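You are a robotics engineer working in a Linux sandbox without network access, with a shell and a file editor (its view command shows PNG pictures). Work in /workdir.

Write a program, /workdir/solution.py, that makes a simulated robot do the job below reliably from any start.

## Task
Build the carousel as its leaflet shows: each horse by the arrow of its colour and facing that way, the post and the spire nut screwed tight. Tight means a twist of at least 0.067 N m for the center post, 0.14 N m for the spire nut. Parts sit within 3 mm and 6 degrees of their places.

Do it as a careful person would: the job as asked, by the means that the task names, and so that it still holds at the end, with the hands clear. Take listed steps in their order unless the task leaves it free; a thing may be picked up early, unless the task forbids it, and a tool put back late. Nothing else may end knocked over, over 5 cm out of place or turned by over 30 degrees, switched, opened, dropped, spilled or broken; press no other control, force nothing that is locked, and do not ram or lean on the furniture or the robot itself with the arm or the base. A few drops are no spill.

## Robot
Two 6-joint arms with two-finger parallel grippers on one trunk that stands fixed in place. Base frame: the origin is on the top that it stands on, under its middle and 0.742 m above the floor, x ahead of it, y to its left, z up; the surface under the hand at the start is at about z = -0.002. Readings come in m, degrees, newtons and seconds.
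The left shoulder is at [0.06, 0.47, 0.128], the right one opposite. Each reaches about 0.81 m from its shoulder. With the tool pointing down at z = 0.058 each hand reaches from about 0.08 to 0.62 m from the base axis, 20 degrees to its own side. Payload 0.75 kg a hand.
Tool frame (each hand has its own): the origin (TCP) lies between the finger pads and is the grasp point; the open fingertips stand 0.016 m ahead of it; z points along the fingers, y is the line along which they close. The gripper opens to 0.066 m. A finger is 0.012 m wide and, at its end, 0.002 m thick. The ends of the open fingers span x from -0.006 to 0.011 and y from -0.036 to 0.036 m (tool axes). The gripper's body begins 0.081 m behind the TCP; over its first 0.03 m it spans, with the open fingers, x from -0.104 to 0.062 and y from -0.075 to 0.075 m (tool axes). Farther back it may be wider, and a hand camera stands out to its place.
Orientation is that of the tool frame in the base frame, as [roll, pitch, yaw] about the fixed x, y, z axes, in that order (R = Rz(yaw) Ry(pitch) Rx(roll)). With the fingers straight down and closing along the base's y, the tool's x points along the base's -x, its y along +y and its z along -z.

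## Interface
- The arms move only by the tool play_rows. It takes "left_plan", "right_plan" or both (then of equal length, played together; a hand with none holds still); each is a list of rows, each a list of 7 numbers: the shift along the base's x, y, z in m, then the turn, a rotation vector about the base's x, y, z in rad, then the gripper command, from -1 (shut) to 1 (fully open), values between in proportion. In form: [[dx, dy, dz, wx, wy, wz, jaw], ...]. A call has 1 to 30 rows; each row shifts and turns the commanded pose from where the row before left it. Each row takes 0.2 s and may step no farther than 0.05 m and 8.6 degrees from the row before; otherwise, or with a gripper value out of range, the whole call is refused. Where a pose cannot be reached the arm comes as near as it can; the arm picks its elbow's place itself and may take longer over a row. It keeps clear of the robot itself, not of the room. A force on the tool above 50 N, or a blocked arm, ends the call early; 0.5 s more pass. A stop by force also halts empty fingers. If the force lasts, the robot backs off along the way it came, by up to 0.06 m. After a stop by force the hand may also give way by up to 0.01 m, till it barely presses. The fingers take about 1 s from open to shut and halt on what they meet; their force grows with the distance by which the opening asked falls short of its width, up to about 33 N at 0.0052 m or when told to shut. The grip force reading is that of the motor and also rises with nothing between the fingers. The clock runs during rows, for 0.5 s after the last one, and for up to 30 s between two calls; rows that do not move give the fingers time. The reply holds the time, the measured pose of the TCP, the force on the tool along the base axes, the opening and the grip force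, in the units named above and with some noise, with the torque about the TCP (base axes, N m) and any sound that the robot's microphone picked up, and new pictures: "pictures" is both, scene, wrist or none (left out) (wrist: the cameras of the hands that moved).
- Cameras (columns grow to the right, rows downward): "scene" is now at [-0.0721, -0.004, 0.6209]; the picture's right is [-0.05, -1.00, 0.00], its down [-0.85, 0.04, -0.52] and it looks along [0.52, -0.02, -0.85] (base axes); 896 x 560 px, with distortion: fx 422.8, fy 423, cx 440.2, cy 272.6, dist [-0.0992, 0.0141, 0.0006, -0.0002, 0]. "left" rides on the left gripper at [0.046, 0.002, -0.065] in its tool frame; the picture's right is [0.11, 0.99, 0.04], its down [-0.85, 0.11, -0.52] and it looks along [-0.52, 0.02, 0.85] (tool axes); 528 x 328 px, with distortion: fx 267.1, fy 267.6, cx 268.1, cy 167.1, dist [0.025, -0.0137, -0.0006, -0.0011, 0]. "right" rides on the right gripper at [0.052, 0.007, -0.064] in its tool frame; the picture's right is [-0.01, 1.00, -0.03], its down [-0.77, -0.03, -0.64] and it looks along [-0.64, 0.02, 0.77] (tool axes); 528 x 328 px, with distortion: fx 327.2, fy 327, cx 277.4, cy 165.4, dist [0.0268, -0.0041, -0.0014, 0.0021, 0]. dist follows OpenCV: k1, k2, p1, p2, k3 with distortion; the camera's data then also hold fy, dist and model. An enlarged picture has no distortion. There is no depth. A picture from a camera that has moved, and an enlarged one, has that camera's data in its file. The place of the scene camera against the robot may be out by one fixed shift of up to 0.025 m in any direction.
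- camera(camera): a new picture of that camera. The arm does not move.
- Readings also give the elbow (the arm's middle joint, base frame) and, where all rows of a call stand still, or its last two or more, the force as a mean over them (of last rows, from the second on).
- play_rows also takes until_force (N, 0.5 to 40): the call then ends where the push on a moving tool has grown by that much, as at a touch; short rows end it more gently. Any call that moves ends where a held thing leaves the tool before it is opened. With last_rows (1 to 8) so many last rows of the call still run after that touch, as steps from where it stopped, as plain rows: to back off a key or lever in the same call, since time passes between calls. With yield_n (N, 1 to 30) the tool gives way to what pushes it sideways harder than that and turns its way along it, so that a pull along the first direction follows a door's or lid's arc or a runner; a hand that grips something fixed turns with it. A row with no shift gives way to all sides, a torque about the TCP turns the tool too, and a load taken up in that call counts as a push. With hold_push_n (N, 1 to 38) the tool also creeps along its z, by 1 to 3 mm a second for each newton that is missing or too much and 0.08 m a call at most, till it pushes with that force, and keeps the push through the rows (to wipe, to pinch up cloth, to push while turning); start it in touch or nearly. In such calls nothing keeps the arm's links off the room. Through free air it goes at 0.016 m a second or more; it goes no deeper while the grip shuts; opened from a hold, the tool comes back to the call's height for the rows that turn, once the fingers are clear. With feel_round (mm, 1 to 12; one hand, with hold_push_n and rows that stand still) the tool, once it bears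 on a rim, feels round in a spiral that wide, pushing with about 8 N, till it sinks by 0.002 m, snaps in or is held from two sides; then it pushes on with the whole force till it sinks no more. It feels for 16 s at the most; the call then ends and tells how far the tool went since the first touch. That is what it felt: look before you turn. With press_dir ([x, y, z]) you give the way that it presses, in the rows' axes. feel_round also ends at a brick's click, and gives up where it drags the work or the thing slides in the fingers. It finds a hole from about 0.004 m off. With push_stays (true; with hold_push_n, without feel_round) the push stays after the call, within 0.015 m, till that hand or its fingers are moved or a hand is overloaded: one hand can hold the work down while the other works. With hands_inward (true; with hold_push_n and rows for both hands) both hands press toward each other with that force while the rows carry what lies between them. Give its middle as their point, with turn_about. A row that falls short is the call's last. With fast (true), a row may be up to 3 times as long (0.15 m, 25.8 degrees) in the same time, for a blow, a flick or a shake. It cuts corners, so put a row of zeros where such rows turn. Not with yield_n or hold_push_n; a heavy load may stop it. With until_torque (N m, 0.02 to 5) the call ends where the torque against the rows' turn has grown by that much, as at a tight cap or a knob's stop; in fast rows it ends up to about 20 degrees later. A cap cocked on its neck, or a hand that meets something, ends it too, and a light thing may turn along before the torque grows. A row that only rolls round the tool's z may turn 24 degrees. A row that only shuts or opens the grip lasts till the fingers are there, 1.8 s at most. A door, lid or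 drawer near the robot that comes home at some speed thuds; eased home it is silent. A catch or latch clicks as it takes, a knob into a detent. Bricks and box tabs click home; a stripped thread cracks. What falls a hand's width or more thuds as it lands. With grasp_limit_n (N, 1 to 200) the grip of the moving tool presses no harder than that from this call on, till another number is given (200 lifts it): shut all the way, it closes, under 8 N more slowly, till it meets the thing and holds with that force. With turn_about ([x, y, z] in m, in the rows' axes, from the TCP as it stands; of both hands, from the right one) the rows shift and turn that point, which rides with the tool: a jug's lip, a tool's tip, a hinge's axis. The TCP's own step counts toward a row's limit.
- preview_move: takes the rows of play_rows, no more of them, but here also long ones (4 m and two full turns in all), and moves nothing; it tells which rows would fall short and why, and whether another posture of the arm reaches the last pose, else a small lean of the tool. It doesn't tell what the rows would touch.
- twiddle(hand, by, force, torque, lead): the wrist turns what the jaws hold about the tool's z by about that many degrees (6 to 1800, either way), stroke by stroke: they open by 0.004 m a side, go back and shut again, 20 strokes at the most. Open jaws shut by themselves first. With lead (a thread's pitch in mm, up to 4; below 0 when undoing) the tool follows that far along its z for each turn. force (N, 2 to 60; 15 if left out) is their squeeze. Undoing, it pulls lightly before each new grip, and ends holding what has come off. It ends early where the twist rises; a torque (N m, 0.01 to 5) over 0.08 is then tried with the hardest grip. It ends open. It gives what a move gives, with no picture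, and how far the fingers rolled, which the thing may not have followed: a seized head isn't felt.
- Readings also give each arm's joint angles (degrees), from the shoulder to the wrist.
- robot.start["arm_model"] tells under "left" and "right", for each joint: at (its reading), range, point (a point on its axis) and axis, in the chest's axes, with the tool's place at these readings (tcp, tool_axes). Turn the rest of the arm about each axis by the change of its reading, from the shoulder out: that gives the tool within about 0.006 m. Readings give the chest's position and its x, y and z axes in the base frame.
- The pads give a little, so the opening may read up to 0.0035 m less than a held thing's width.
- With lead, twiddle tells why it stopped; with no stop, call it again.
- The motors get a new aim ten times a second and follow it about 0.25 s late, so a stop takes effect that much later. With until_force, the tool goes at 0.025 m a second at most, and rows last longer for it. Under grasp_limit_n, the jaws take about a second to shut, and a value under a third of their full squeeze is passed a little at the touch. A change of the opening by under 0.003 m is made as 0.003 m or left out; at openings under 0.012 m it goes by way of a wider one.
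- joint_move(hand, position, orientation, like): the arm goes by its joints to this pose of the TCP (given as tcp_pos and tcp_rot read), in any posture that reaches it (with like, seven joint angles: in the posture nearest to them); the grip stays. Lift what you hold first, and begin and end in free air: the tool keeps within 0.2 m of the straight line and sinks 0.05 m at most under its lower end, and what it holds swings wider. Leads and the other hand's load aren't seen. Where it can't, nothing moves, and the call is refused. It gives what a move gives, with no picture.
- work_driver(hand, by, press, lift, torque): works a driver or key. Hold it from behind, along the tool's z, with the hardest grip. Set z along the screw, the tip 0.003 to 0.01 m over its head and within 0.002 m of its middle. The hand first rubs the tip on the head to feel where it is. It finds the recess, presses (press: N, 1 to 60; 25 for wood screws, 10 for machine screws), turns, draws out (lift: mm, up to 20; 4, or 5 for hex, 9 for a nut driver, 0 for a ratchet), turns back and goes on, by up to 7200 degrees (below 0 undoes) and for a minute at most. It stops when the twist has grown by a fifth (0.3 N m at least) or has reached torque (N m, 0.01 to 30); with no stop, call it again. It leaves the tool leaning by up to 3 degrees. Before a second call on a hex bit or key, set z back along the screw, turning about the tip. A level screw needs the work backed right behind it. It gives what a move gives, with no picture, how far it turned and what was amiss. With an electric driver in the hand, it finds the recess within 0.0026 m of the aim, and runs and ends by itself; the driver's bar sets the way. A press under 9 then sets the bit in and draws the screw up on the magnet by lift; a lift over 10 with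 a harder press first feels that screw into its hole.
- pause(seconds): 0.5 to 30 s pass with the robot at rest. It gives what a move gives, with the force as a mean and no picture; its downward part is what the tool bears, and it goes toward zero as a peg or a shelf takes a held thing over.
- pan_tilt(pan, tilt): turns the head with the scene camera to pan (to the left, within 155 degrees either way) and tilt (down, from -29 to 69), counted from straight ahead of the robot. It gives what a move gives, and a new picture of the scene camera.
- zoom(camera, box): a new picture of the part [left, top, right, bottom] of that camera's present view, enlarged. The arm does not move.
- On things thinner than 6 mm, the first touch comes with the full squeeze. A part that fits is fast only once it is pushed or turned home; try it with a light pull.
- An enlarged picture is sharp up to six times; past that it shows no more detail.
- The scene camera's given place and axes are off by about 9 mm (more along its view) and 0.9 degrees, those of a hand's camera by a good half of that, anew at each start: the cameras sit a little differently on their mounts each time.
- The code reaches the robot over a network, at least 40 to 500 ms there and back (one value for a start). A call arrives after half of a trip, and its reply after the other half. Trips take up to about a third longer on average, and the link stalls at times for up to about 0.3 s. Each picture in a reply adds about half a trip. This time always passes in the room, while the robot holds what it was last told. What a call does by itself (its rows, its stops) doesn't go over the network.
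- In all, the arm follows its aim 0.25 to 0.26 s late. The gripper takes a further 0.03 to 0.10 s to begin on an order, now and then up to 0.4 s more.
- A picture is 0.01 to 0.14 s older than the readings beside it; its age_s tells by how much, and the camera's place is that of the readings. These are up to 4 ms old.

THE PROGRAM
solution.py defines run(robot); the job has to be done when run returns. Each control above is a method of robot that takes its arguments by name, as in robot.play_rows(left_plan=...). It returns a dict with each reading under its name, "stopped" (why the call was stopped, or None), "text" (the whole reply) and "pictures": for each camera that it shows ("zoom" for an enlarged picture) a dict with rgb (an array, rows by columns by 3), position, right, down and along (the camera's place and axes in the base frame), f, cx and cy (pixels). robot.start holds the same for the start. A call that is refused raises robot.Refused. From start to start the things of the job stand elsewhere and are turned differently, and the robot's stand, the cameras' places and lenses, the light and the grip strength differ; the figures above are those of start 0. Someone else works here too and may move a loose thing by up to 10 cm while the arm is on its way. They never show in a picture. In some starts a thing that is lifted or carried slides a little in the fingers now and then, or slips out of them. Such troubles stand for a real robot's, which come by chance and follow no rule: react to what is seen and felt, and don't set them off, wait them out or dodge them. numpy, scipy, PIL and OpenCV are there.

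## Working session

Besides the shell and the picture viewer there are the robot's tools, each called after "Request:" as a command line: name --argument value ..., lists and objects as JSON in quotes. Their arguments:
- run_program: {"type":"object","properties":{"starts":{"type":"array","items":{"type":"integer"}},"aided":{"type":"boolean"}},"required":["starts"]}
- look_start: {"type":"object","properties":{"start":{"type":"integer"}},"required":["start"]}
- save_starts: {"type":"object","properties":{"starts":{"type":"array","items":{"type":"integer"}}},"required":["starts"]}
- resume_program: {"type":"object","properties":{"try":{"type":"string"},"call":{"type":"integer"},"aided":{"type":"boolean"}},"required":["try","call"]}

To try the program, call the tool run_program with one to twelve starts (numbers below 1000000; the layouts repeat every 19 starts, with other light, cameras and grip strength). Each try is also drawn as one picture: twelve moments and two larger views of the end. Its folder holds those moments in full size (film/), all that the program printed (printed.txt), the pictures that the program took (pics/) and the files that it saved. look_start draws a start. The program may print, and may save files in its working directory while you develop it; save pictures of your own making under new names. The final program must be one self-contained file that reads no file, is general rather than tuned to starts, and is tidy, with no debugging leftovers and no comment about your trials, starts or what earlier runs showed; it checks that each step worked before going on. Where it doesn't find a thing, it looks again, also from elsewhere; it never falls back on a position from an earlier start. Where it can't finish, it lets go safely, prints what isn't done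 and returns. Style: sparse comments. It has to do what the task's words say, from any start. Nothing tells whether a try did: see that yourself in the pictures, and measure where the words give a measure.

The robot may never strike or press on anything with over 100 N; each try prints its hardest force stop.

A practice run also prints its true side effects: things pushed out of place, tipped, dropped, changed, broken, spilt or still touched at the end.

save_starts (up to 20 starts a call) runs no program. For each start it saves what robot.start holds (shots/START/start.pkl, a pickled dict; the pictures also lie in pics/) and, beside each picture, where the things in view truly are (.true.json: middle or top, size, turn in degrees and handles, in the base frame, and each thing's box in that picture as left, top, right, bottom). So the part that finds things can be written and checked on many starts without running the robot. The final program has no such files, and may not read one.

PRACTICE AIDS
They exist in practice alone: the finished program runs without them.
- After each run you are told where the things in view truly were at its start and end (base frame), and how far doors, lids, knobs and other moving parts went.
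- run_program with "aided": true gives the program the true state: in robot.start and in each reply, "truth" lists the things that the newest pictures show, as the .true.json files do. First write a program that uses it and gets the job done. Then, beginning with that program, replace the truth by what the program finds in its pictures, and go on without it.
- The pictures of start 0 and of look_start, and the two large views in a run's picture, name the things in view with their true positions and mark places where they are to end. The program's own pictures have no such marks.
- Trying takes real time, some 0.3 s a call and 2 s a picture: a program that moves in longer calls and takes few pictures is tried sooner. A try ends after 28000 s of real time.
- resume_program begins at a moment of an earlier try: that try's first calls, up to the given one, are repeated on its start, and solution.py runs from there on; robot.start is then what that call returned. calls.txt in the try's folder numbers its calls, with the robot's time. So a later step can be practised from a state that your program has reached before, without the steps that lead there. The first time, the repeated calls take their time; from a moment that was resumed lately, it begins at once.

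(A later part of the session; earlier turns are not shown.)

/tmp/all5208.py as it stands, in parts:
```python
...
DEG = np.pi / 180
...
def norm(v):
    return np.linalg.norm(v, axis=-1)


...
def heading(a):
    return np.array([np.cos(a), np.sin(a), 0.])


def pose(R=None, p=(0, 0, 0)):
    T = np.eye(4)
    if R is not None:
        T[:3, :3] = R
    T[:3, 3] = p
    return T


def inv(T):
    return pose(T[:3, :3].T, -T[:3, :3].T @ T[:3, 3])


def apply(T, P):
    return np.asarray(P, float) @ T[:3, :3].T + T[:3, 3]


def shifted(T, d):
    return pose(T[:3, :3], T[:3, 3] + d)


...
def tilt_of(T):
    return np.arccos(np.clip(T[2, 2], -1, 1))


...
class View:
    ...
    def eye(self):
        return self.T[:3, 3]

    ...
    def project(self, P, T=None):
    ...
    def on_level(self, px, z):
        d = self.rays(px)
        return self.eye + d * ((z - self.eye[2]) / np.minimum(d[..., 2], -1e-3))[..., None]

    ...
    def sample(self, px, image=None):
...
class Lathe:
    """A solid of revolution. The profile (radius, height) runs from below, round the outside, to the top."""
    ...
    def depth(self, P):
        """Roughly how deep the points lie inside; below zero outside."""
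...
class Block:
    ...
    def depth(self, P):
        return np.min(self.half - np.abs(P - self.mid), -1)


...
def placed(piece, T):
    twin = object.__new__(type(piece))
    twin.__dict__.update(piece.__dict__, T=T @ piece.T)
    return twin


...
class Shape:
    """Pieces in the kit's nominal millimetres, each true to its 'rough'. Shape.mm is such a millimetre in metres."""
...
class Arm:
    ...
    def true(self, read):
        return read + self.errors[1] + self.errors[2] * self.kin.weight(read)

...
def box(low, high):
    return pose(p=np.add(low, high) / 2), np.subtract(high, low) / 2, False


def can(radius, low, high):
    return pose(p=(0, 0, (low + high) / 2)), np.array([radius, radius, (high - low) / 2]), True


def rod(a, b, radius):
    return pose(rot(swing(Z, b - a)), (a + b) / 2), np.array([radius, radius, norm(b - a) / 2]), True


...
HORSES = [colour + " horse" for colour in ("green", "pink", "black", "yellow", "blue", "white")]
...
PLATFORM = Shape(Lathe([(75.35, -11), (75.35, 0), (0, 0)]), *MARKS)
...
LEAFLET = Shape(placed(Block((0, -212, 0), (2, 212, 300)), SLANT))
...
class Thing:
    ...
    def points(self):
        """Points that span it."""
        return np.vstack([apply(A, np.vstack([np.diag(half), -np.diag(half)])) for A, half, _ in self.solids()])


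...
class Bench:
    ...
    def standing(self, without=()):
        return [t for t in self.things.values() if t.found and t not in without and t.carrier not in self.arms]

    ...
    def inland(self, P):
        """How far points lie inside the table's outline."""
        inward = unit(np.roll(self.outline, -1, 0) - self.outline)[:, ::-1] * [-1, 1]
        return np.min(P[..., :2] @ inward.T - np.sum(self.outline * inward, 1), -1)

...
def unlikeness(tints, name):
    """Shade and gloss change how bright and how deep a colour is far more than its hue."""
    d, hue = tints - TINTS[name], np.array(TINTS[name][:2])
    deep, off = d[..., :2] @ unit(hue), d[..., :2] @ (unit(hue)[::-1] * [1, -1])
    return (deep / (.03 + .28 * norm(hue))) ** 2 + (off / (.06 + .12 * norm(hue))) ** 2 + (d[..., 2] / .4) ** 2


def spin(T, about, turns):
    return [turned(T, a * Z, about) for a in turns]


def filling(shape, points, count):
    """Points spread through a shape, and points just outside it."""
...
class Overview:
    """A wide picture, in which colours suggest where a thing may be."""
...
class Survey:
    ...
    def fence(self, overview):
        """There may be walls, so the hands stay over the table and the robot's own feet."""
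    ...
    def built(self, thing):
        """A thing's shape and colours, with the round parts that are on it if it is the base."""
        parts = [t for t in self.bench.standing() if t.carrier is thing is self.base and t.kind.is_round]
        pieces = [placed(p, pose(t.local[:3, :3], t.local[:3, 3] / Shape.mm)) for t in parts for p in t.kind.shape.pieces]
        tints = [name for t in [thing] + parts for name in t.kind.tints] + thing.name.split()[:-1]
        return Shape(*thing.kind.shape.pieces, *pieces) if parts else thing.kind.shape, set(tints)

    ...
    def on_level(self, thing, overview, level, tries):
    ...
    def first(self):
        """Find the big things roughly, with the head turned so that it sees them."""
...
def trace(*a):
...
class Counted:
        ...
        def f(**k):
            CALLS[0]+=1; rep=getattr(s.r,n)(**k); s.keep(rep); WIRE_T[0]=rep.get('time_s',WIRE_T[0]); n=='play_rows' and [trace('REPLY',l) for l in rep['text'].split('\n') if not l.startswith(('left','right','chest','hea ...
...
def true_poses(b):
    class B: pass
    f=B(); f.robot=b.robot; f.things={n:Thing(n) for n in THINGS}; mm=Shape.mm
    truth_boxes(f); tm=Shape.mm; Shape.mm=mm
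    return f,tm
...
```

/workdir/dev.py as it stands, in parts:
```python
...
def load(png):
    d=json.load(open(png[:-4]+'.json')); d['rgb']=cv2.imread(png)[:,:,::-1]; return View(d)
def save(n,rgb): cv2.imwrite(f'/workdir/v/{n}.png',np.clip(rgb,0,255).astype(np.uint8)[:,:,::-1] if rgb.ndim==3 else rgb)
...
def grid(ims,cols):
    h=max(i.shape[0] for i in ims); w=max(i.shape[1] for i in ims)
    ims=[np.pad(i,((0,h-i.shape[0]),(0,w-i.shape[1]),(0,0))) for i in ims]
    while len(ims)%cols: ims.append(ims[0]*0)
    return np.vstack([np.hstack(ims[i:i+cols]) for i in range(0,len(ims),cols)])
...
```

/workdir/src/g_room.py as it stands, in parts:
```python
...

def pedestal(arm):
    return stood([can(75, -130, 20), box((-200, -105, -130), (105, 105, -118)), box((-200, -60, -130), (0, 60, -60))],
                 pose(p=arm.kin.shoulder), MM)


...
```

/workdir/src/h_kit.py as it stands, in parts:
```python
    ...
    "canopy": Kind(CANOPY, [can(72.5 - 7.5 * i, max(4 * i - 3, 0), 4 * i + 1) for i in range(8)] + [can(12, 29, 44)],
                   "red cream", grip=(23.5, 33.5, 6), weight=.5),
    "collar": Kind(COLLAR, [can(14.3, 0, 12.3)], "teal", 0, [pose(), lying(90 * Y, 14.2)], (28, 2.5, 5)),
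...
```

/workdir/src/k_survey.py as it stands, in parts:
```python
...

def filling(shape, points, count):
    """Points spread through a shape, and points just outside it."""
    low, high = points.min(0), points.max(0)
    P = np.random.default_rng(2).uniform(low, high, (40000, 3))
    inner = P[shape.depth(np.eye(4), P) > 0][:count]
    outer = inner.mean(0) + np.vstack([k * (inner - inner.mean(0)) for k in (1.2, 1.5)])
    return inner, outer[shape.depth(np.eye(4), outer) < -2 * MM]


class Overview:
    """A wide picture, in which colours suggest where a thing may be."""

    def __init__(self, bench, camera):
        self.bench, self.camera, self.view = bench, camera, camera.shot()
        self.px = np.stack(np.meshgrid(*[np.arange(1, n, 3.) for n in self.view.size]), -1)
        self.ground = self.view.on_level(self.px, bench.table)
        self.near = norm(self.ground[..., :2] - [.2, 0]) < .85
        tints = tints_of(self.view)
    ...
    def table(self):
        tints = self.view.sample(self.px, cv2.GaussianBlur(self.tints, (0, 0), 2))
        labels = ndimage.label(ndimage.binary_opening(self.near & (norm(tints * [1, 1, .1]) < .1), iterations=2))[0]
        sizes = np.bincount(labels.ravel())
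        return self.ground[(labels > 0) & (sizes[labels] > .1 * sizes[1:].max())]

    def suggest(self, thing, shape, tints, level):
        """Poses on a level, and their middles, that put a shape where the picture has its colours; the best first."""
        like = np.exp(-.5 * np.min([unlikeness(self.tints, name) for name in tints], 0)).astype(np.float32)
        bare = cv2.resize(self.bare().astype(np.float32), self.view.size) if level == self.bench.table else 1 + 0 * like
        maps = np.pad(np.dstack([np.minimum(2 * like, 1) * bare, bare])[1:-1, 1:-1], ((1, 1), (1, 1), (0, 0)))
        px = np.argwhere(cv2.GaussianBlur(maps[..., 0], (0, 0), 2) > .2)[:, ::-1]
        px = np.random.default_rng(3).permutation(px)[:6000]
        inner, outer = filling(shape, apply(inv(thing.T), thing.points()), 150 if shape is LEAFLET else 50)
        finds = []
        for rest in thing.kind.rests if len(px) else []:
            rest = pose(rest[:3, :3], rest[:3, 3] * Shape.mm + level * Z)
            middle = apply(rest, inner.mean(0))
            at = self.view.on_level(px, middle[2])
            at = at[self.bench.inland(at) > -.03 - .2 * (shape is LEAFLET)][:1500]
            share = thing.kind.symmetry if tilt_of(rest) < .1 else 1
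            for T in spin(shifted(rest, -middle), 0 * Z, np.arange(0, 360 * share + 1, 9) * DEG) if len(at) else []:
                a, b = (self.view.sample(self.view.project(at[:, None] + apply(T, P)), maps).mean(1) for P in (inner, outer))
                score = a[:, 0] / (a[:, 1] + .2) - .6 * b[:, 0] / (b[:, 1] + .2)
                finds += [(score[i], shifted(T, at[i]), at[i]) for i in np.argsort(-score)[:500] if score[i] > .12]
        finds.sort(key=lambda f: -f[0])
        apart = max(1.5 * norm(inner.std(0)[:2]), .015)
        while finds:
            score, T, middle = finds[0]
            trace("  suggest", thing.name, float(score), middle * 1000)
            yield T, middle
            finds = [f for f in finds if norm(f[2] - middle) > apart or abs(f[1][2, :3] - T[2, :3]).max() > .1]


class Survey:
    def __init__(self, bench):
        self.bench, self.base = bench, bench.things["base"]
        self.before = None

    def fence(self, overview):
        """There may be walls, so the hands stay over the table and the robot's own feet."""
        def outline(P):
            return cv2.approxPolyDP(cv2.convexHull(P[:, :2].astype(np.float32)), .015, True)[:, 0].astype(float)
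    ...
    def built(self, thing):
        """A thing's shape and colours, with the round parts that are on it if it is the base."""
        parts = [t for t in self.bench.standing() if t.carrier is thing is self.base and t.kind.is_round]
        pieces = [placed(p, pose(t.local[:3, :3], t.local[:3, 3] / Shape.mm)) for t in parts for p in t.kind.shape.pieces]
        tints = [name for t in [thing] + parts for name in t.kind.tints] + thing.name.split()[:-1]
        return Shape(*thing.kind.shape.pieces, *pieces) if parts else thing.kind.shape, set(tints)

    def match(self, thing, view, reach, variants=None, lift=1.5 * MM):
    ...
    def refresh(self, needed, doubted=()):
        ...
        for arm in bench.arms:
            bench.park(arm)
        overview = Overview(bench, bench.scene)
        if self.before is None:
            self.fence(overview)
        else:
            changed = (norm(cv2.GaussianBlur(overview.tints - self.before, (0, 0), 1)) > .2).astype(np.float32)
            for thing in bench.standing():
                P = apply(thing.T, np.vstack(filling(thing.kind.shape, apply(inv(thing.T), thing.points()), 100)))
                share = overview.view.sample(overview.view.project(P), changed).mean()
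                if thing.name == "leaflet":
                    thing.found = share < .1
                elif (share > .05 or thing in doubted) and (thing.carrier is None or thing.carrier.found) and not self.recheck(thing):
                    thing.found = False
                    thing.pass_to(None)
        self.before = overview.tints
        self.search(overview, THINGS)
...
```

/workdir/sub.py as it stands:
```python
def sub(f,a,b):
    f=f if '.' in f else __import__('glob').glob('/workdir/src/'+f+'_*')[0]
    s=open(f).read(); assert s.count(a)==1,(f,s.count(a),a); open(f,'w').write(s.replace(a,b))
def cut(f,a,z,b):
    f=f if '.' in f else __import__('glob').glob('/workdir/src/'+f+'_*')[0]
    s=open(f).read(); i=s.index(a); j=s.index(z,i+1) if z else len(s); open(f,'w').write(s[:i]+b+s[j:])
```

View /workdir/v/a.png

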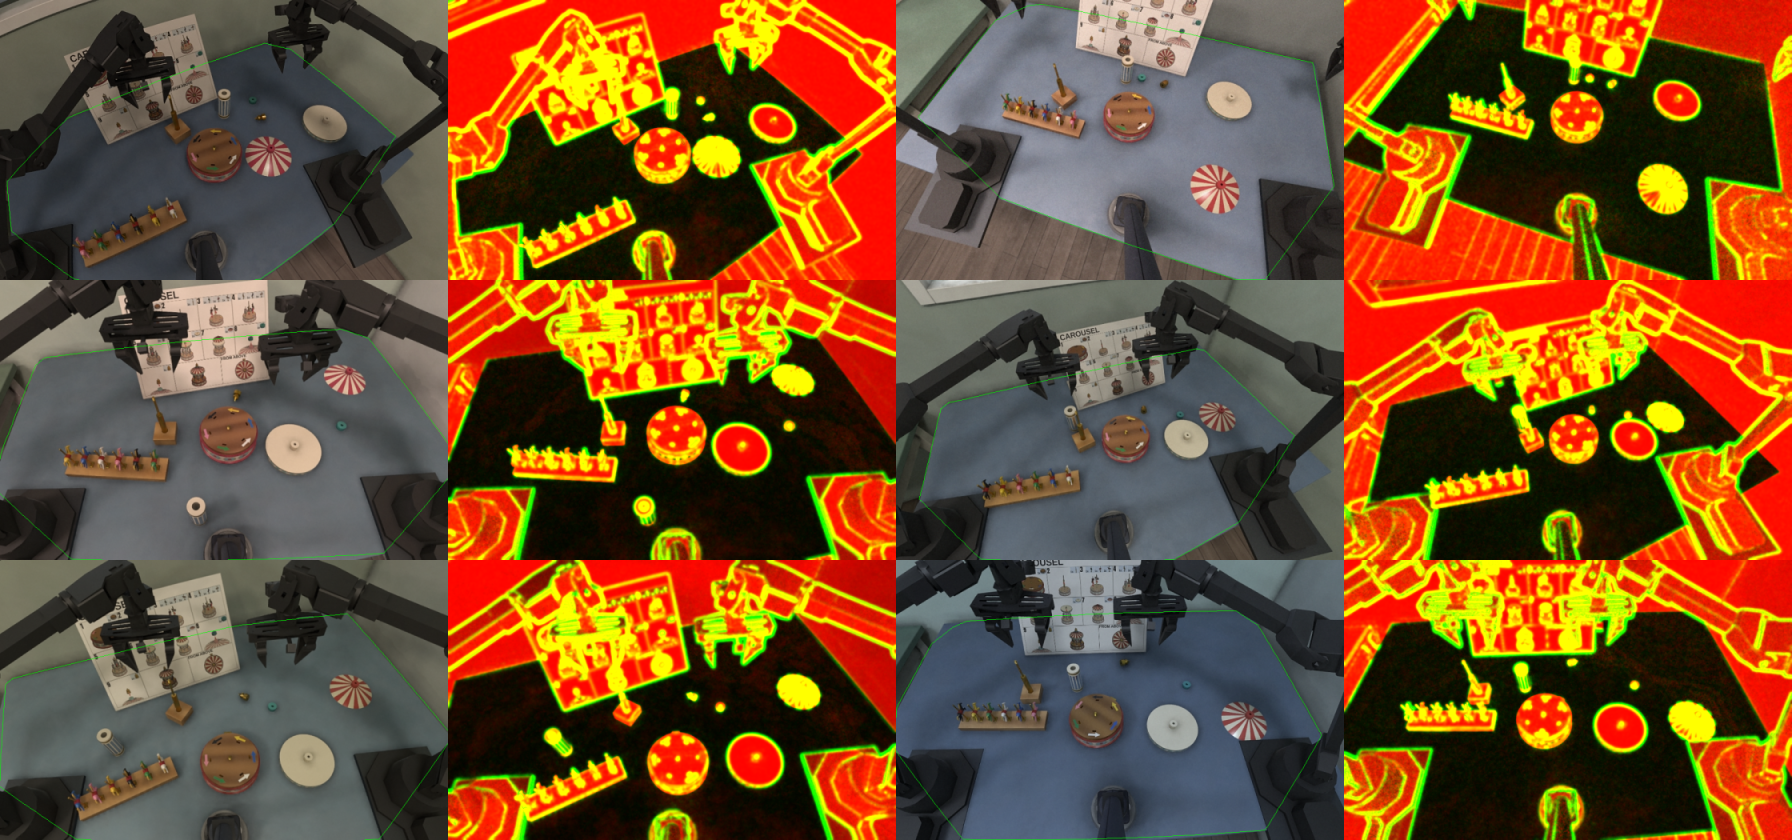

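```bash
cd /workdir && python3 - <<'E'
from sub import *
cut('k','    def suggest(self','class Survey','''    def likeness(self, shape, tints):
        """How much each pixel stands out from the table, in one of some colours. Print tells the leaflet from a wall."""
        light = self.tints[..., 2]
        detail = np.abs(light - cv2.GaussianBlur(light, (0, 0), 2))
        odd = np.clip(np.maximum(norm(self.tints[..., :2]), cv2.GaussianBlur(detail, (0, 0), 1)) / .07 - 1, 0, 1)
        like = np.minimum(2 * np.exp(-.5 * np.min([unlikeness(self.tints, name) for name in tints], 0)), 1)
        if shape is LEAFLET:
            return odd * like * np.clip(cv2.GaussianBlur(np.minimum(detail, .06), (0, 0), 8) / .008 - 1, 0, 1)
        return odd * (.4 + .6 * like)

    def suggest(self, thing, shape, tints, level):
        """Poses on a level, and their middles, that put a shape where the picture has its colours; the best first."""
        bench = self.bench
        bare = (self.bare() | (level > bench.table)) & ((bench.inland(self.ground) > 0) | (shape is LEAFLET))
        bare = cv2.resize(ndimage.binary_erosion(bare).astype(np.float32), self.view.size)
        maps = np.dstack([self.likeness(shape, tints) * bare, bare]).astype(np.float32)
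        maps[[0, -1]] = maps[:, [0, -1]] = 0
        px = np.argwhere(cv2.GaussianBlur(maps[..., 0], (0, 0), 2) > .2)[:, ::-1]
        px = np.random.default_rng(3).permutation(px)[:3000]
        inner, outer = filling(shape, apply(inv(thing.T), thing.points()), 80)
        finds = []
        for rest in thing.kind.rests if len(px) else []:
            rest = pose(rest[:3, :3], rest[:3, 3] * Shape.mm + level * Z)
            middle = apply(rest, inner.mean(0))
            at = self.view.on_level(px, middle[2])
            share = thing.kind.symmetry if tilt_of(rest) < .1 else 1
            for T in spin(shifted(rest, -middle), 0 * Z, np.arange(0, 360 * share + 1, 9) * DEG):
                a, b = (self.view.sample(self.view.project(at[:, None] + apply(T, P)), maps).mean(1) for P in (inner, outer))
                score = (a[:, 0] / (a[:, 1] + .2) - .6 * b[:, 0] / (b[:, 1] + .2)) * (bench.inland(at + T[:3, 3]) > 0)
                finds += [(score[i], shifted(T, at[i]), at[i]) for i in np.argsort(-score)[:500] if score[i] > .15]
        finds.sort(key=lambda f: -f[0])
        apart = max(1.5 * norm(inner.std(0)[:2]), .015)
        while finds:
            score, T, middle = finds[0]
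            trace("  suggest", thing.name, float(score), middle * 1000)
            yield T, middle
            finds = [f for f in finds if norm(f[2] - middle) > apart or abs(f[1][2, :3] - T[2, :3]).max() > .1]


''')
sub('h','"red cream", grip','"red pink cream", grip')
E
cat > t.py <<'E'
from dev import *
import dev
dev.trace=lambda *a: SC.append(a[2]) if 'suggest' in a[0] else None
SC=[]
class F2(Fake):
    def camera(s,camera): return {'pictures':{camera:s.start['pictures'][camera]}}
for n in map(int,sys.argv[1:]):
    b=Bench(F2(n)); f,Shape.mm=true_poses(b); b.table=f.table
    v=b.scene.lens; th=json.load(open(f'shots/{n}/pics/000_scene.true.json'))['things']
    th=[t for t in th if t['name'] in('canopy collar','spire nut','post holder','ceiling disc','mirror drum') and 'box' in t]
    C=np.array([t['centre'] for t in th]); B=np.array([np.reshape(t['box'],(2,2)).mean(0) for t in th])
    x=least_squares(lambda x:np.r_[(v.project(C,shifted(v.told,x))-B).ravel(),x*100],np.zeros(3)).x; b.scene.fix=inv(v.told)@shifted(v.told,x)
    s=Survey(b); o=Overview(b,b.scene); s.fence(o); out=[]; t0=time.time()
    for k in ['base','leaflet','rack','holder','disc','canopy','drum','collar','nut']:
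        t=b.things[k]; tr=f.things[k]; SC.clear()
        if not tr.found: continue
        mid=apply(tr.T,filling(t.kind.shape,apply(inv(t.T),t.points()),80)[0].mean(0))
        for r,(T,m) in enumerate(itertools.islice(o.suggest(t,*s.built(t),b.table),8)):
            if norm(m-mid)<.015+.2*norm(tr.points()-mid).max() and abs(tilt_of(T)-tilt_of(tr.T))<.2: out.append('%s%s %d %.2f'%(k[:3],'!'*r,norm(m-mid)*1000,SC[-1])); break
        else: out.append(k.upper())
        for q in [k]+(HORSES if k=='rack' else ['post'] if k=='holder' else []): b.things[q].T=f.things[q].T; b.things[q].found=f.things[q].found
    print(n,' | '.join(out),'%.0fs'%(time.time()-t0),flush=True)
E
python3 -c "
import json;print(json.load(open('/workdir/shots/3/pics/000_scene.true.json'))['things'][-5])"
(python3 t.py $(seq 0 18) > /tmp/o1 2>&1 &  python3 t.py $(seq 19 37) > /tmp/o2 2>&1; wait); cat /tmp/o1 /tmp/o2
```

```text
{'name': 'center post', 'centre': [0.327, 0.266, 0.08], 'size': [0.016, 0.016, 0.166], 'yaw': -41.0, 'tilt': 0, 'foot_top_z': [-0.003, 0.163], 'box': [314, 126, 341, 195]}
0 bas 11 0.64 | lea 16 0.67 | rac 5 0.61 | hol 7 0.58 | dis 6 0.73 | can! 18 0.39 | dru! 23 0.38 | col! 3 0.59 | nut 4 0.52 13s
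1 bas 10 0.65 | LEAFLET | rac 18 0.60 | hol 9 0.61 | dis 9 0.75 | can! 23 0.37 | DRUM | col! 9 0.57 | nut 2 0.53 19s
2 bas 24 0.62 | LEAFLET | rac 0 0.59 | hol 5 0.58 | dis 7 0.69 | can 26 0.43 | dru!!!!! 16 0.31 | col 4 0.60 | nut 5 0.56 13s
3 bas 11 0.64 | lea 42 0.70 | rac 0 0.55 | hol 1 0.53 | dis 11 0.70 | can 19 0.47 | dru!! 19 0.23 | col! 6 0.61 | nut 6 0.55 13s
4 bas 4 0.68 | lea 17 0.70 | rac 4 0.58 | hol 5 0.60 | dis 14 0.61 | can! 28 0.40 | dru! 21 0.41 | col! 3 0.59 | nut 9 0.60 16s
5 bas 6 0.65 | lea 14 0.64 | rac 8 0.61 | hol 13 0.57 | dis 7 0.70 | can 21 0.46 | dru!!! 15 0.41 | col! 3 0.62 | nut 4 0.61 13s
6 bas 8 0.63 | lea 5 0.71 | rac 3 0.57 | hol 5 0.56 | dis 7 0.73 | CANOPY | dru 8 0.47 | col! 8 0.53 | nut 9 0.52 17s
7 bas 2 0.64 | lea 6 0.65 | rac 7 0.58 | hol 11 0.55 | dis 6 0.71 | can 20 0.44 | dru 19 0.44 | col! 1 0.56 | nut 5 0.48 15s
8 bas 8 0.66 | lea 22 0.57 | rac 2 0.58 | hol 7 0.60 | dis 6 0.70 | CANOPY | DRUM | col! 11 0.51 | nut 5 0.58 13s
9 bas 11 0.59 | LEAFLET | rac 1 0.59 | hol 11 0.57 | dis 20 0.67 | can 12 0.47 | dru!! 22 0.34 | col! 15 0.59 | nut 8 0.53 16s
10 bas 4 0.65 | lea 20 0.66 | rac 6 0.60 | hol 4 0.60 | dis 2 0.72 | can 13 0.49 | DRUM | col 3 0.61 | nut 7 0.51 13s
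11 bas 8 0.65 | LEAFLET | rac 10 0.58 | hol 7 0.57 | dis 14 0.68 | can 18 0.46 | dru! 17 0.45 | col! 4 0.57 | nut 8 0.52 12s
12 bas 4 0.64 | dis 8 0.70 | can! 30 0.45 | DRUM | col! 3 0.53 | nut 8 0.60 9s
13 bas 7 0.67 | lea 18 0.63 | rac 3 0.61 | hol 9 0.58 | dis 7 0.70 | can 14 0.44 | dru!!!!! 20 0.21 | col 5 0.61 | nut 2 0.56 7s
14 bas 11 0.67 | rac 8 0.56 | hol 1 0.58 | dis 10 0.72 | can 21 0.45 | DRUM | col 2 0.61 | nut 5 0.52 11s
15 bas 9 0.57 | rac 10 0.58 | dis 7 0.73 | CANOPY | DRUM | col! 1 0.60 | nut 5 0.59 11s
16 bas 5 0.67 | lea!! 48 0.54 | rac 7 0.60 | hol 1 0.55 | dis 6 0.72 | can 19 0.45 | DRUM | col 0 0.67 | nut 5 0.60 14s
17 bas 4 0.66 | lea 25 0.68 | rac 7 0.60 | hol 4 0.53 | dis 8 0.74 | can 22 0.44 | dru! 17 0.45 | col! 5 0.65 | nut 11 0.60 10s
18 bas 2 0.64 | LEAFLET | rac 5 0.56 | hol 7 0.55 | dis 4 0.72 | can 24 0.43 | dru! 18 0.46 | col! 4 0.62 | nut 4 0.60 10s
19 bas 4 0.67 | lea 8 0.67 | rac 7 0.63 | hol 9 0.58 | dis 4 0.72 | can 16 0.46 | dru!!! 16 0.42 | col! 5 0.58 | nut 13 0.53 19s
20 bas 4 0.68 | lea 19 0.65 | rac 15 0.63 | hol 3 0.60 | dis 5 0.73 | can! 20 0.42 | DRUM | col 0 0.60 | nut 7 0.50 11s
21 bas 18 0.65 | lea 17 0.70 | dis 6 0.73 | CANOPY | DRUM | col! 3 0.56 | nut 7 0.54 14s
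22 bas 6 0.67 | rac 7 0.57 | hol 8 0.54 | dis 8 0.71 | can 15 0.49 | DRUM | col! 4 0.63 | nut 5 0.57 13s
23 bas 7 0.64 | lea 12 0.66 | rac 7 0.58 | hol 4 0.58 | dis 3 0.74 | can 22 0.47 | dru!!! 23 0.38 | col! 4 0.60 | nut 9 0.62 16s
24 bas! 8 0.53 | lea 11 0.68 | rac 9 0.58 | hol 11 0.56 | dis 10 0.69 | can 10 0.48 | dru!!!! 23 0.34 | col! 3 0.60 | nut 4 0.55 13s
25 bas 7 0.67 | LEAFLET | rac 15 0.57 | hol 2 0.57 | dis 1 0.73 | can 6 0.50 | dru 6 0.50 | col! 3 0.62 | nut 4 0.56 13s
26 bas 1 0.62 | lea 12 0.72 | rac 1 0.59 | hol 8 0.58 | dis 1 0.73 | can 26 0.46 | dru 19 0.44 | col! 0 0.55 | nut 6 0.49 16s
27 bas 12 0.65 | lea 16 0.69 | rac 6 0.58 | hol 3 0.60 | dis 6 0.72 | can 15 0.44 | dru! 15 0.30 | col! 5 0.58 | nut 3 0.57 9s
28 bas 11 0.65 | lea 15 0.69 | rac 2 0.60 | hol 9 0.58 | dis 10 0.69 | can 14 0.49 | dru! 21 0.38 | col 5 0.54 | nut 2 0.56 11s
29 bas 7 0.64 | LEAFLET | rac 4 0.57 | hol 8 0.59 | dis 6 0.68 | can 26 0.46 | dru!! 23 0.39 | col 1 0.66 | nut 2 0.49 14s
30 bas 11 0.64 | LEAFLET | rac 2 0.58 | hol 8 0.56 | dis 10 0.71 | can 14 0.47 | dru!!! 20 0.28 | col! 5 0.57 | nut 6 0.52 12s
31 bas 5 0.62 | dis 11 0.67 | can 15 0.47 | DRUM | col! 1 0.59 | nut 9 0.56 11s
32 bas 5 0.67 | lea 3 0.75 | rac 11 0.60 | dis 2 0.69 | can 18 0.47 | DRUM | col! 4 0.62 | nut 4 0.56 11s
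33 bas 14 0.70 | rac 9 0.57 | hol 3 0.62 | dis 8 0.75 | can 20 0.52 | dru!!!! 21 0.43 | col 2 0.70 | nut 8 0.57 10s
34 bas 18 0.66 | rac 12 0.58 | dis 7 0.74 | can!!!! 26 0.41 | DRUM | col! 4 0.58 | nut 5 0.60 12s
35 bas 6 0.69 | lea! 28 0.55 | rac 6 0.59 | hol 4 0.56 | dis 7 0.73 | can 19 0.42 | dru!!! 9 0.34 | col 4 0.69 | nut 4 0.61 12s
36 bas 8 0.64 | lea 43 0.66 | rac 4 0.59 | hol 6 0.53 | dis 6 0.74 | can 28 0.43 | dru! 13 0.45 | col 5 0.64 | nut 8 0.60 9s
37 bas 8 0.52 | lea 13 0.67 | rac 3 0.54 | hol 8 0.53 | dis 6 0.72 | can 25 0.44 | dru! 20 0.46 | col! 5 0.61 | nut 9 0.53 8s
```

```bash
cd /workdir && python3 - <<'E'
from sub import *
cut('k','def filling','class Overview','''def filling(shape, points, count=80):
    """Points spread through a shape, and its outermost points."""
    random = np.random.default_rng(2)
    P = random.uniform(points.min(0), points.max(0), (40000, 3))
    P = P[shape.depth(np.eye(4), P) > 0]
    ways = random.normal(size=(60, 3)) / P.std(0)
    return P[:count], P[np.unique(np.argmax(P @ ways.T, 0))]


def surround(px, margin):
    """For each set of pixels, a ring round it."""
    ways = np.array([heading(a)[:2] for a in np.arange(0, 360, 30) * DEG])
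    ring = np.take_along_axis(px, np.argmax(px @ ways.T, 1)[..., None], 1) + margin * ways
    return np.hstack([ring, (ring + np.roll(ring, 1, 1)) / 2])


''')
sub('k',"thing.points()), 80)","thing.points()))")
sub('k',"""        for rest in thing.kind.rests if len(px) else []:""","""        for k, rest in enumerate(thing.kind.rests if len(px) else []):""")
sub('k',"""                a, b = (self.view.sample(self.view.project(at[:, None] + apply(T, P)), maps).mean(1) for P in (inner, outer))
                score = (a[:, 0] / (a[:, 1] + .2) - .6 * b[:, 0] / (b[:, 1] + .2)) * (bench.inland(at + T[:3, 3]) > 0)
""","""                a, b = (self.view.project(at[:, None] + apply(T, P)) for P in (inner, outer))
                a, b = (self.view.sample(px, maps).mean(1) for px in (a, surround(b, 5)))
                score = a[:, 0] / (a[:, 1] + .2) - .6 * b[:, 0] / (b[:, 1] + .2) - .05 * k
                score[bench.inland(at + T[:3, 3]) < 0] = 0
""")
sub('k',"np.vstack(filling(thing.kind.shape, apply(inv(thing.T), thing.points()), 100))","np.vstack(filling(thing.kind.shape, apply(inv(thing.T), thing.points())))")
E
sed -i "s/out.append('%s%s %d %.2f'%(k\[:3\],'!'\*r,norm(m-mid)\*1000,SC\[-1\]))/(r or norm(m-mid)>.013+.02*(k=='leaflet') or SC[-1]<.4) and out.append('%s%s %d %.2f'%(k[:3],'!'*r,norm(m-mid)*1000,SC[-1]))/" t.py; cp t.py sug.py
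(python3 t.py $(seq 0 18) > /tmp/o1 2>&1 &  python3 t.py $(seq 19 37) > /tmp/o2 2>&1; wait); cat /tmp/o1 /tmp/o2
```

```text
0 lea 47 0.73 | dru!!! 7 0.47 | nut! 2 0.63 9s
1 LEAFLET | dru!!! 24 0.41 15s
2 bas 25 0.65 | LEAFLET | dru!!! 6 0.42 | nut! 0 0.68 11s
3 dru! 17 0.29 | nut! 5 0.64 11s
4 lea 56 0.71 | dru! 1 0.55 13s
5 lea 53 0.72 | dru! 7 0.54 | nut! 4 0.71 11s
6 bas 29 0.56 | lea 48 0.77 12s
7 dru 19 0.55 13s
8 LEAFLET | dru!!!!!! 4 0.44 | nut! 5 0.68 15s
9 lea 56 0.71 | dis 16 0.72 | dru!! 22 0.44 | col 14 0.77 | nut! 7 0.60 15s
10 LEAFLET | dru!!!!!! 15 0.38 12s
11 bas 28 0.60 | LEAFLET 9s
12 bas 30 0.58 | DRUM | col! 7 0.65 10s
13 dru! 20 0.26 | nut! 4 0.65 8s
14 dru! 25 0.63 | nut! 5 0.57 12s
15 bas 32 0.53 | DRUM | nut! 6 0.66 12s
16 bas 17 0.59 | LEAFLET | dru!!! 5 0.47 | nut! 5 0.69 14s
17 LEAFLET | dru! 23 0.57 | nut! 9 0.70 10s
18 bas 23 0.58 | LEAFLET | dru 24 0.57 | nut! 7 0.69 10s
19 lea 48 0.72 | dru!!! 4 0.52 14s
20 lea 61 0.74 | dru!!! 14 0.36 8s
21 bas 26 0.61 | LEAFLET | dru!!!!!! 1 0.44 13s
22 bas 21 0.59 | DRUM | nut! 2 0.65 12s
23 bas 30 0.54 | lea 39 0.73 | dru!!!!!! 13 0.46 16s
24 bas! 7 0.47 | lea 53 0.72 | dru!!! 10 0.41 | nut! 4 0.64 12s
25 bas 28 0.62 | LEAFLET | nut! 8 0.68 9s
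26 lea 50 0.73 | dru 24 0.59 | nut! 7 0.65 12s
27 bas 29 0.61 | LEAFLET | dru! 6 0.35 | nut! 6 0.66 9s
28 bas 29 0.57 | lea 47 0.71 | dru!! 24 0.47 | nut! 2 0.66 11s
29 bas 28 0.58 | lea 37 0.74 | dru!!! 8 0.48 12s
30 bas 26 0.61 | LEAFLET | dru!! 7 0.32 10s
31 bas 28 0.59 | DRUM 10s
32 bas 20 0.59 | LEAFLET | dru!!!!! 12 0.39 | nut! 4 0.64 13s
33 bas 16 0.57 | can 20 0.66 | DRUM | nut! 5 0.61 14s
34 bas 33 0.57 | can 17 0.54 | DRUM 13s
35 bas 14 0.57 | LEAFLET | dru! 17 0.51 | nut! 4 0.66 12s
36 bas! 13 0.56 | lea! 60 0.67 | dru! 4 0.58 | nut! 8 0.70 9s
37 bas! 4 0.50 | dru!!! 5 0.50 | nut! 7 0.62 10s
```

```bash
cd /workdir && python3 - <<'E'
from sub import *
cut('k','        light = self.tints[..., 2]','    def suggest','''        light = self.tints[..., 2]
        detail = cv2.GaussianBlur(np.abs(light - cv2.GaussianBlur(light, (0, 0), 2)), (0, 0), 1)
        odd = np.clip(np.maximum(norm(self.tints[..., :2]), detail) / .07 - 1, 0, 1)
        if shape is LEAFLET:
            ink = (ndimage.grey_closing(light, 5) - light > .07) & (ndimage.minimum_filter(norm(self.tints[..., :2]), 5) > .1)
            odd = odd * ndimage.grey_closing(ink.astype(np.uint8), 45)
        like = np.minimum(2 * np.exp(-.5 * np.min([unlikeness(self.tints, name) for name in tints], 0)), 1)
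        return odd * (.4 + .6 * like)

''')
sub('k','''        parts = [t for t in self.bench.standing() if t.carrier is thing is self.base and t.kind.is_round]
        pieces = [placed(p, pose(t.local[:3, :3], t.local[:3, 3] / Shape.mm)) for t in parts for p in t.kind.shape.pieces]
        tints = [name for t in [thing] + parts for name in t.kind.tints] + thing.name.split()[:-1]
        return Shape(*thing.kind.shape.pieces, *pieces) if parts else thing.kind.shape, set(tints)
''','''        if thing is not self.base:
            return thing.kind.shape, thing.kind.tints + thing.name.split()[:-1]
        parts = [t for t in self.bench.standing() if t.carrier is thing and t.kind.is_round]
        pieces = [placed(p, pose(t.local[:3, :3], t.local[:3, 3] / Shape.mm)) for t in parts for p in t.kind.shape.pieces]
        return Shape(PLINTH, *PLATFORM.pieces, *pieces), [name for t in [thing] + parts for name in t.kind.tints]
''')
cut('h','STUD =','POST =','PLINTH = Lathe([(0, -59), (78, -59), (78, -16), (0, -16)], 8., (), rough=1.5)\n')
sub('k',"        maps[[0, -1]] = maps[:, [0, -1]] = 0\n","        maps[[0, -1]] = maps[:, [0, -1]] = 0\n        trace(setattr(self, 'maps', maps) or '') if 0 else setattr(self, 'maps', maps)\n")
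s=open('sug.py').read()
s=s.replace("        if not tr.found: continue\n","""        if not tr.found:
            t.T=next(o.suggest(t,*s.built(t),b.table))[0]; t.found=True; continue
""").replace("        for q in [k]","""        if k==os.environ.get('K'):
            im=(o.view.rgb*.6+np.dstack([o.maps[...,0]*150,0*o.maps[...,0],(1-o.maps[...,1])*70])).clip(0,255).astype(np.uint8)
            for r,(T,m) in enumerate(itertools.islice(o.suggest(t,*s.built(t),b.table),4)): cv2.polylines(im,[cv2.convexHull(o.view.project(apply(T,filling(t.kind.shape,apply(inv(t.T),t.points()))[1])).astype(np.int32))],True,(0,255,0) if r==0 else (255,255,0))
            IMS.append(cv2.resize(im,(600,375),interpolation=cv2.INTER_AREA)); save('a',grid(IMS[:],3))
        for q in [k]""").replace("SC=[]","SC=[]; IMS=[]").replace("filling(t.kind.shape,apply(inv(t.T),t.points()),80)","filling(s.built(t)[0],apply(inv(t.T),t.points()),80)")
open('sug.py','w').write(s)
E
K=drum python3 sug.py 12 14 22 21 23 10 1 3 8
```

```text
12 bas 21 0.61 | DRUM | nut! 10 0.67 17s
14 dru 25 0.63 | nut! 0 0.57 17s
22 bas 19 0.66 | DRUM | nut! 2 0.65 16s
21 bas 16 0.62 | lea 64 0.73 | dru!! 3 0.45 | nut! 5 0.63 11s
23 bas 21 0.61 | lea 42 0.71 | dru!!!!!! 13 0.46 17s
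10 bas 15 0.64 | LEAFLET | dru!!!!!! 15 0.38 16s
1 LEAFLET | dru!!! 24 0.41 17s
3 bas 17 0.66 | lea! 26 0.71 | dru! 17 0.29 | nut! 5 0.64 13s
8 LEAFLET | dru!!!!!! 4 0.44 | nut! 5 0.68 16s
```

View /workdir/v/a.png

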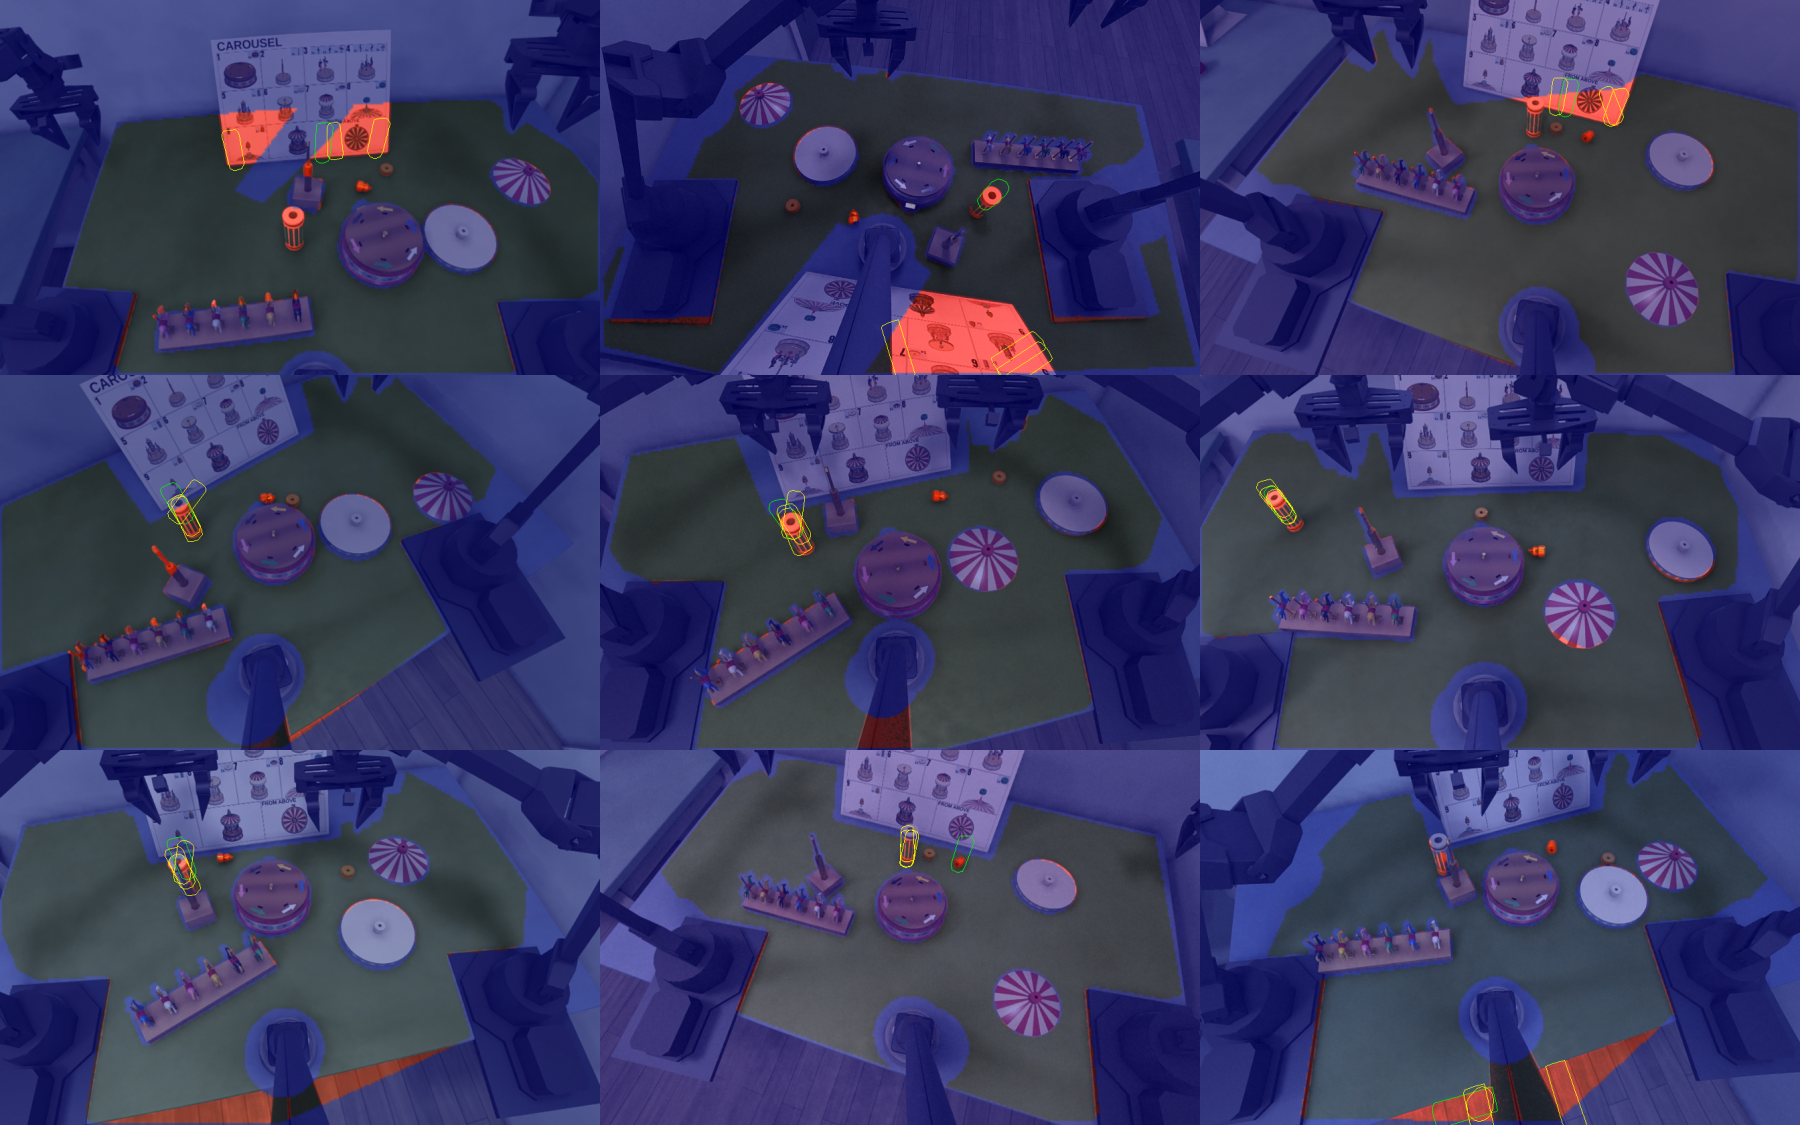

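```bash
cd /workdir && python3 - <<'E'
from sub import *
sub('k',"        return odd * (.4 + .6 * like)","        return ndimage.grey_closing(odd * (.4 + .6 * like), 7)")
sub('k',"for px in (a, surround(b, 5)))","for px in (np.hstack([a, surround(b, -2)]), surround(b, 5)))")
sub('k',"def filling(shape, points, count=80)","def filling(shape, points, count=40)")
sub('k',"binary_opening(self.near & (","binary_opening(self.bare() & (")
cut('g',"MAST =","def pedestal",'''MAST = [can(.065, 0, .05), rod(np.array([.01, 0, 0]), np.array([-.08, 0, .48]), .03)]
HEAD = [rod(np.array([-.08, 0, .48]), np.array([-.1, 0, .6]), .03), box((-.17, -.07, .55), (-.03, .07, .68))]


''')
E
K=leaflet python3 sug.py 19 21 23 10 1 3 8 25 11
```

```text
19 lea 53 0.68 10s
21 LEAFLET 12s
23 LEAFLET | rac 18 0.64 9s
10 LEAFLET | rac 14 0.62 | dru 17 0.61 | nut! 4 0.61 13s
1 LEAFLET | rac 15 0.67 | dru! 13 0.42 | nut! 2 0.66 9s
3 LEAFLET | dru! 5 0.36 | nut! 3 0.61 11s
8 LEAFLET | rac 17 0.65 | nut! 3 0.72 14s
25 nut! 7 0.73 9s
11 LEAFLET 8s
```

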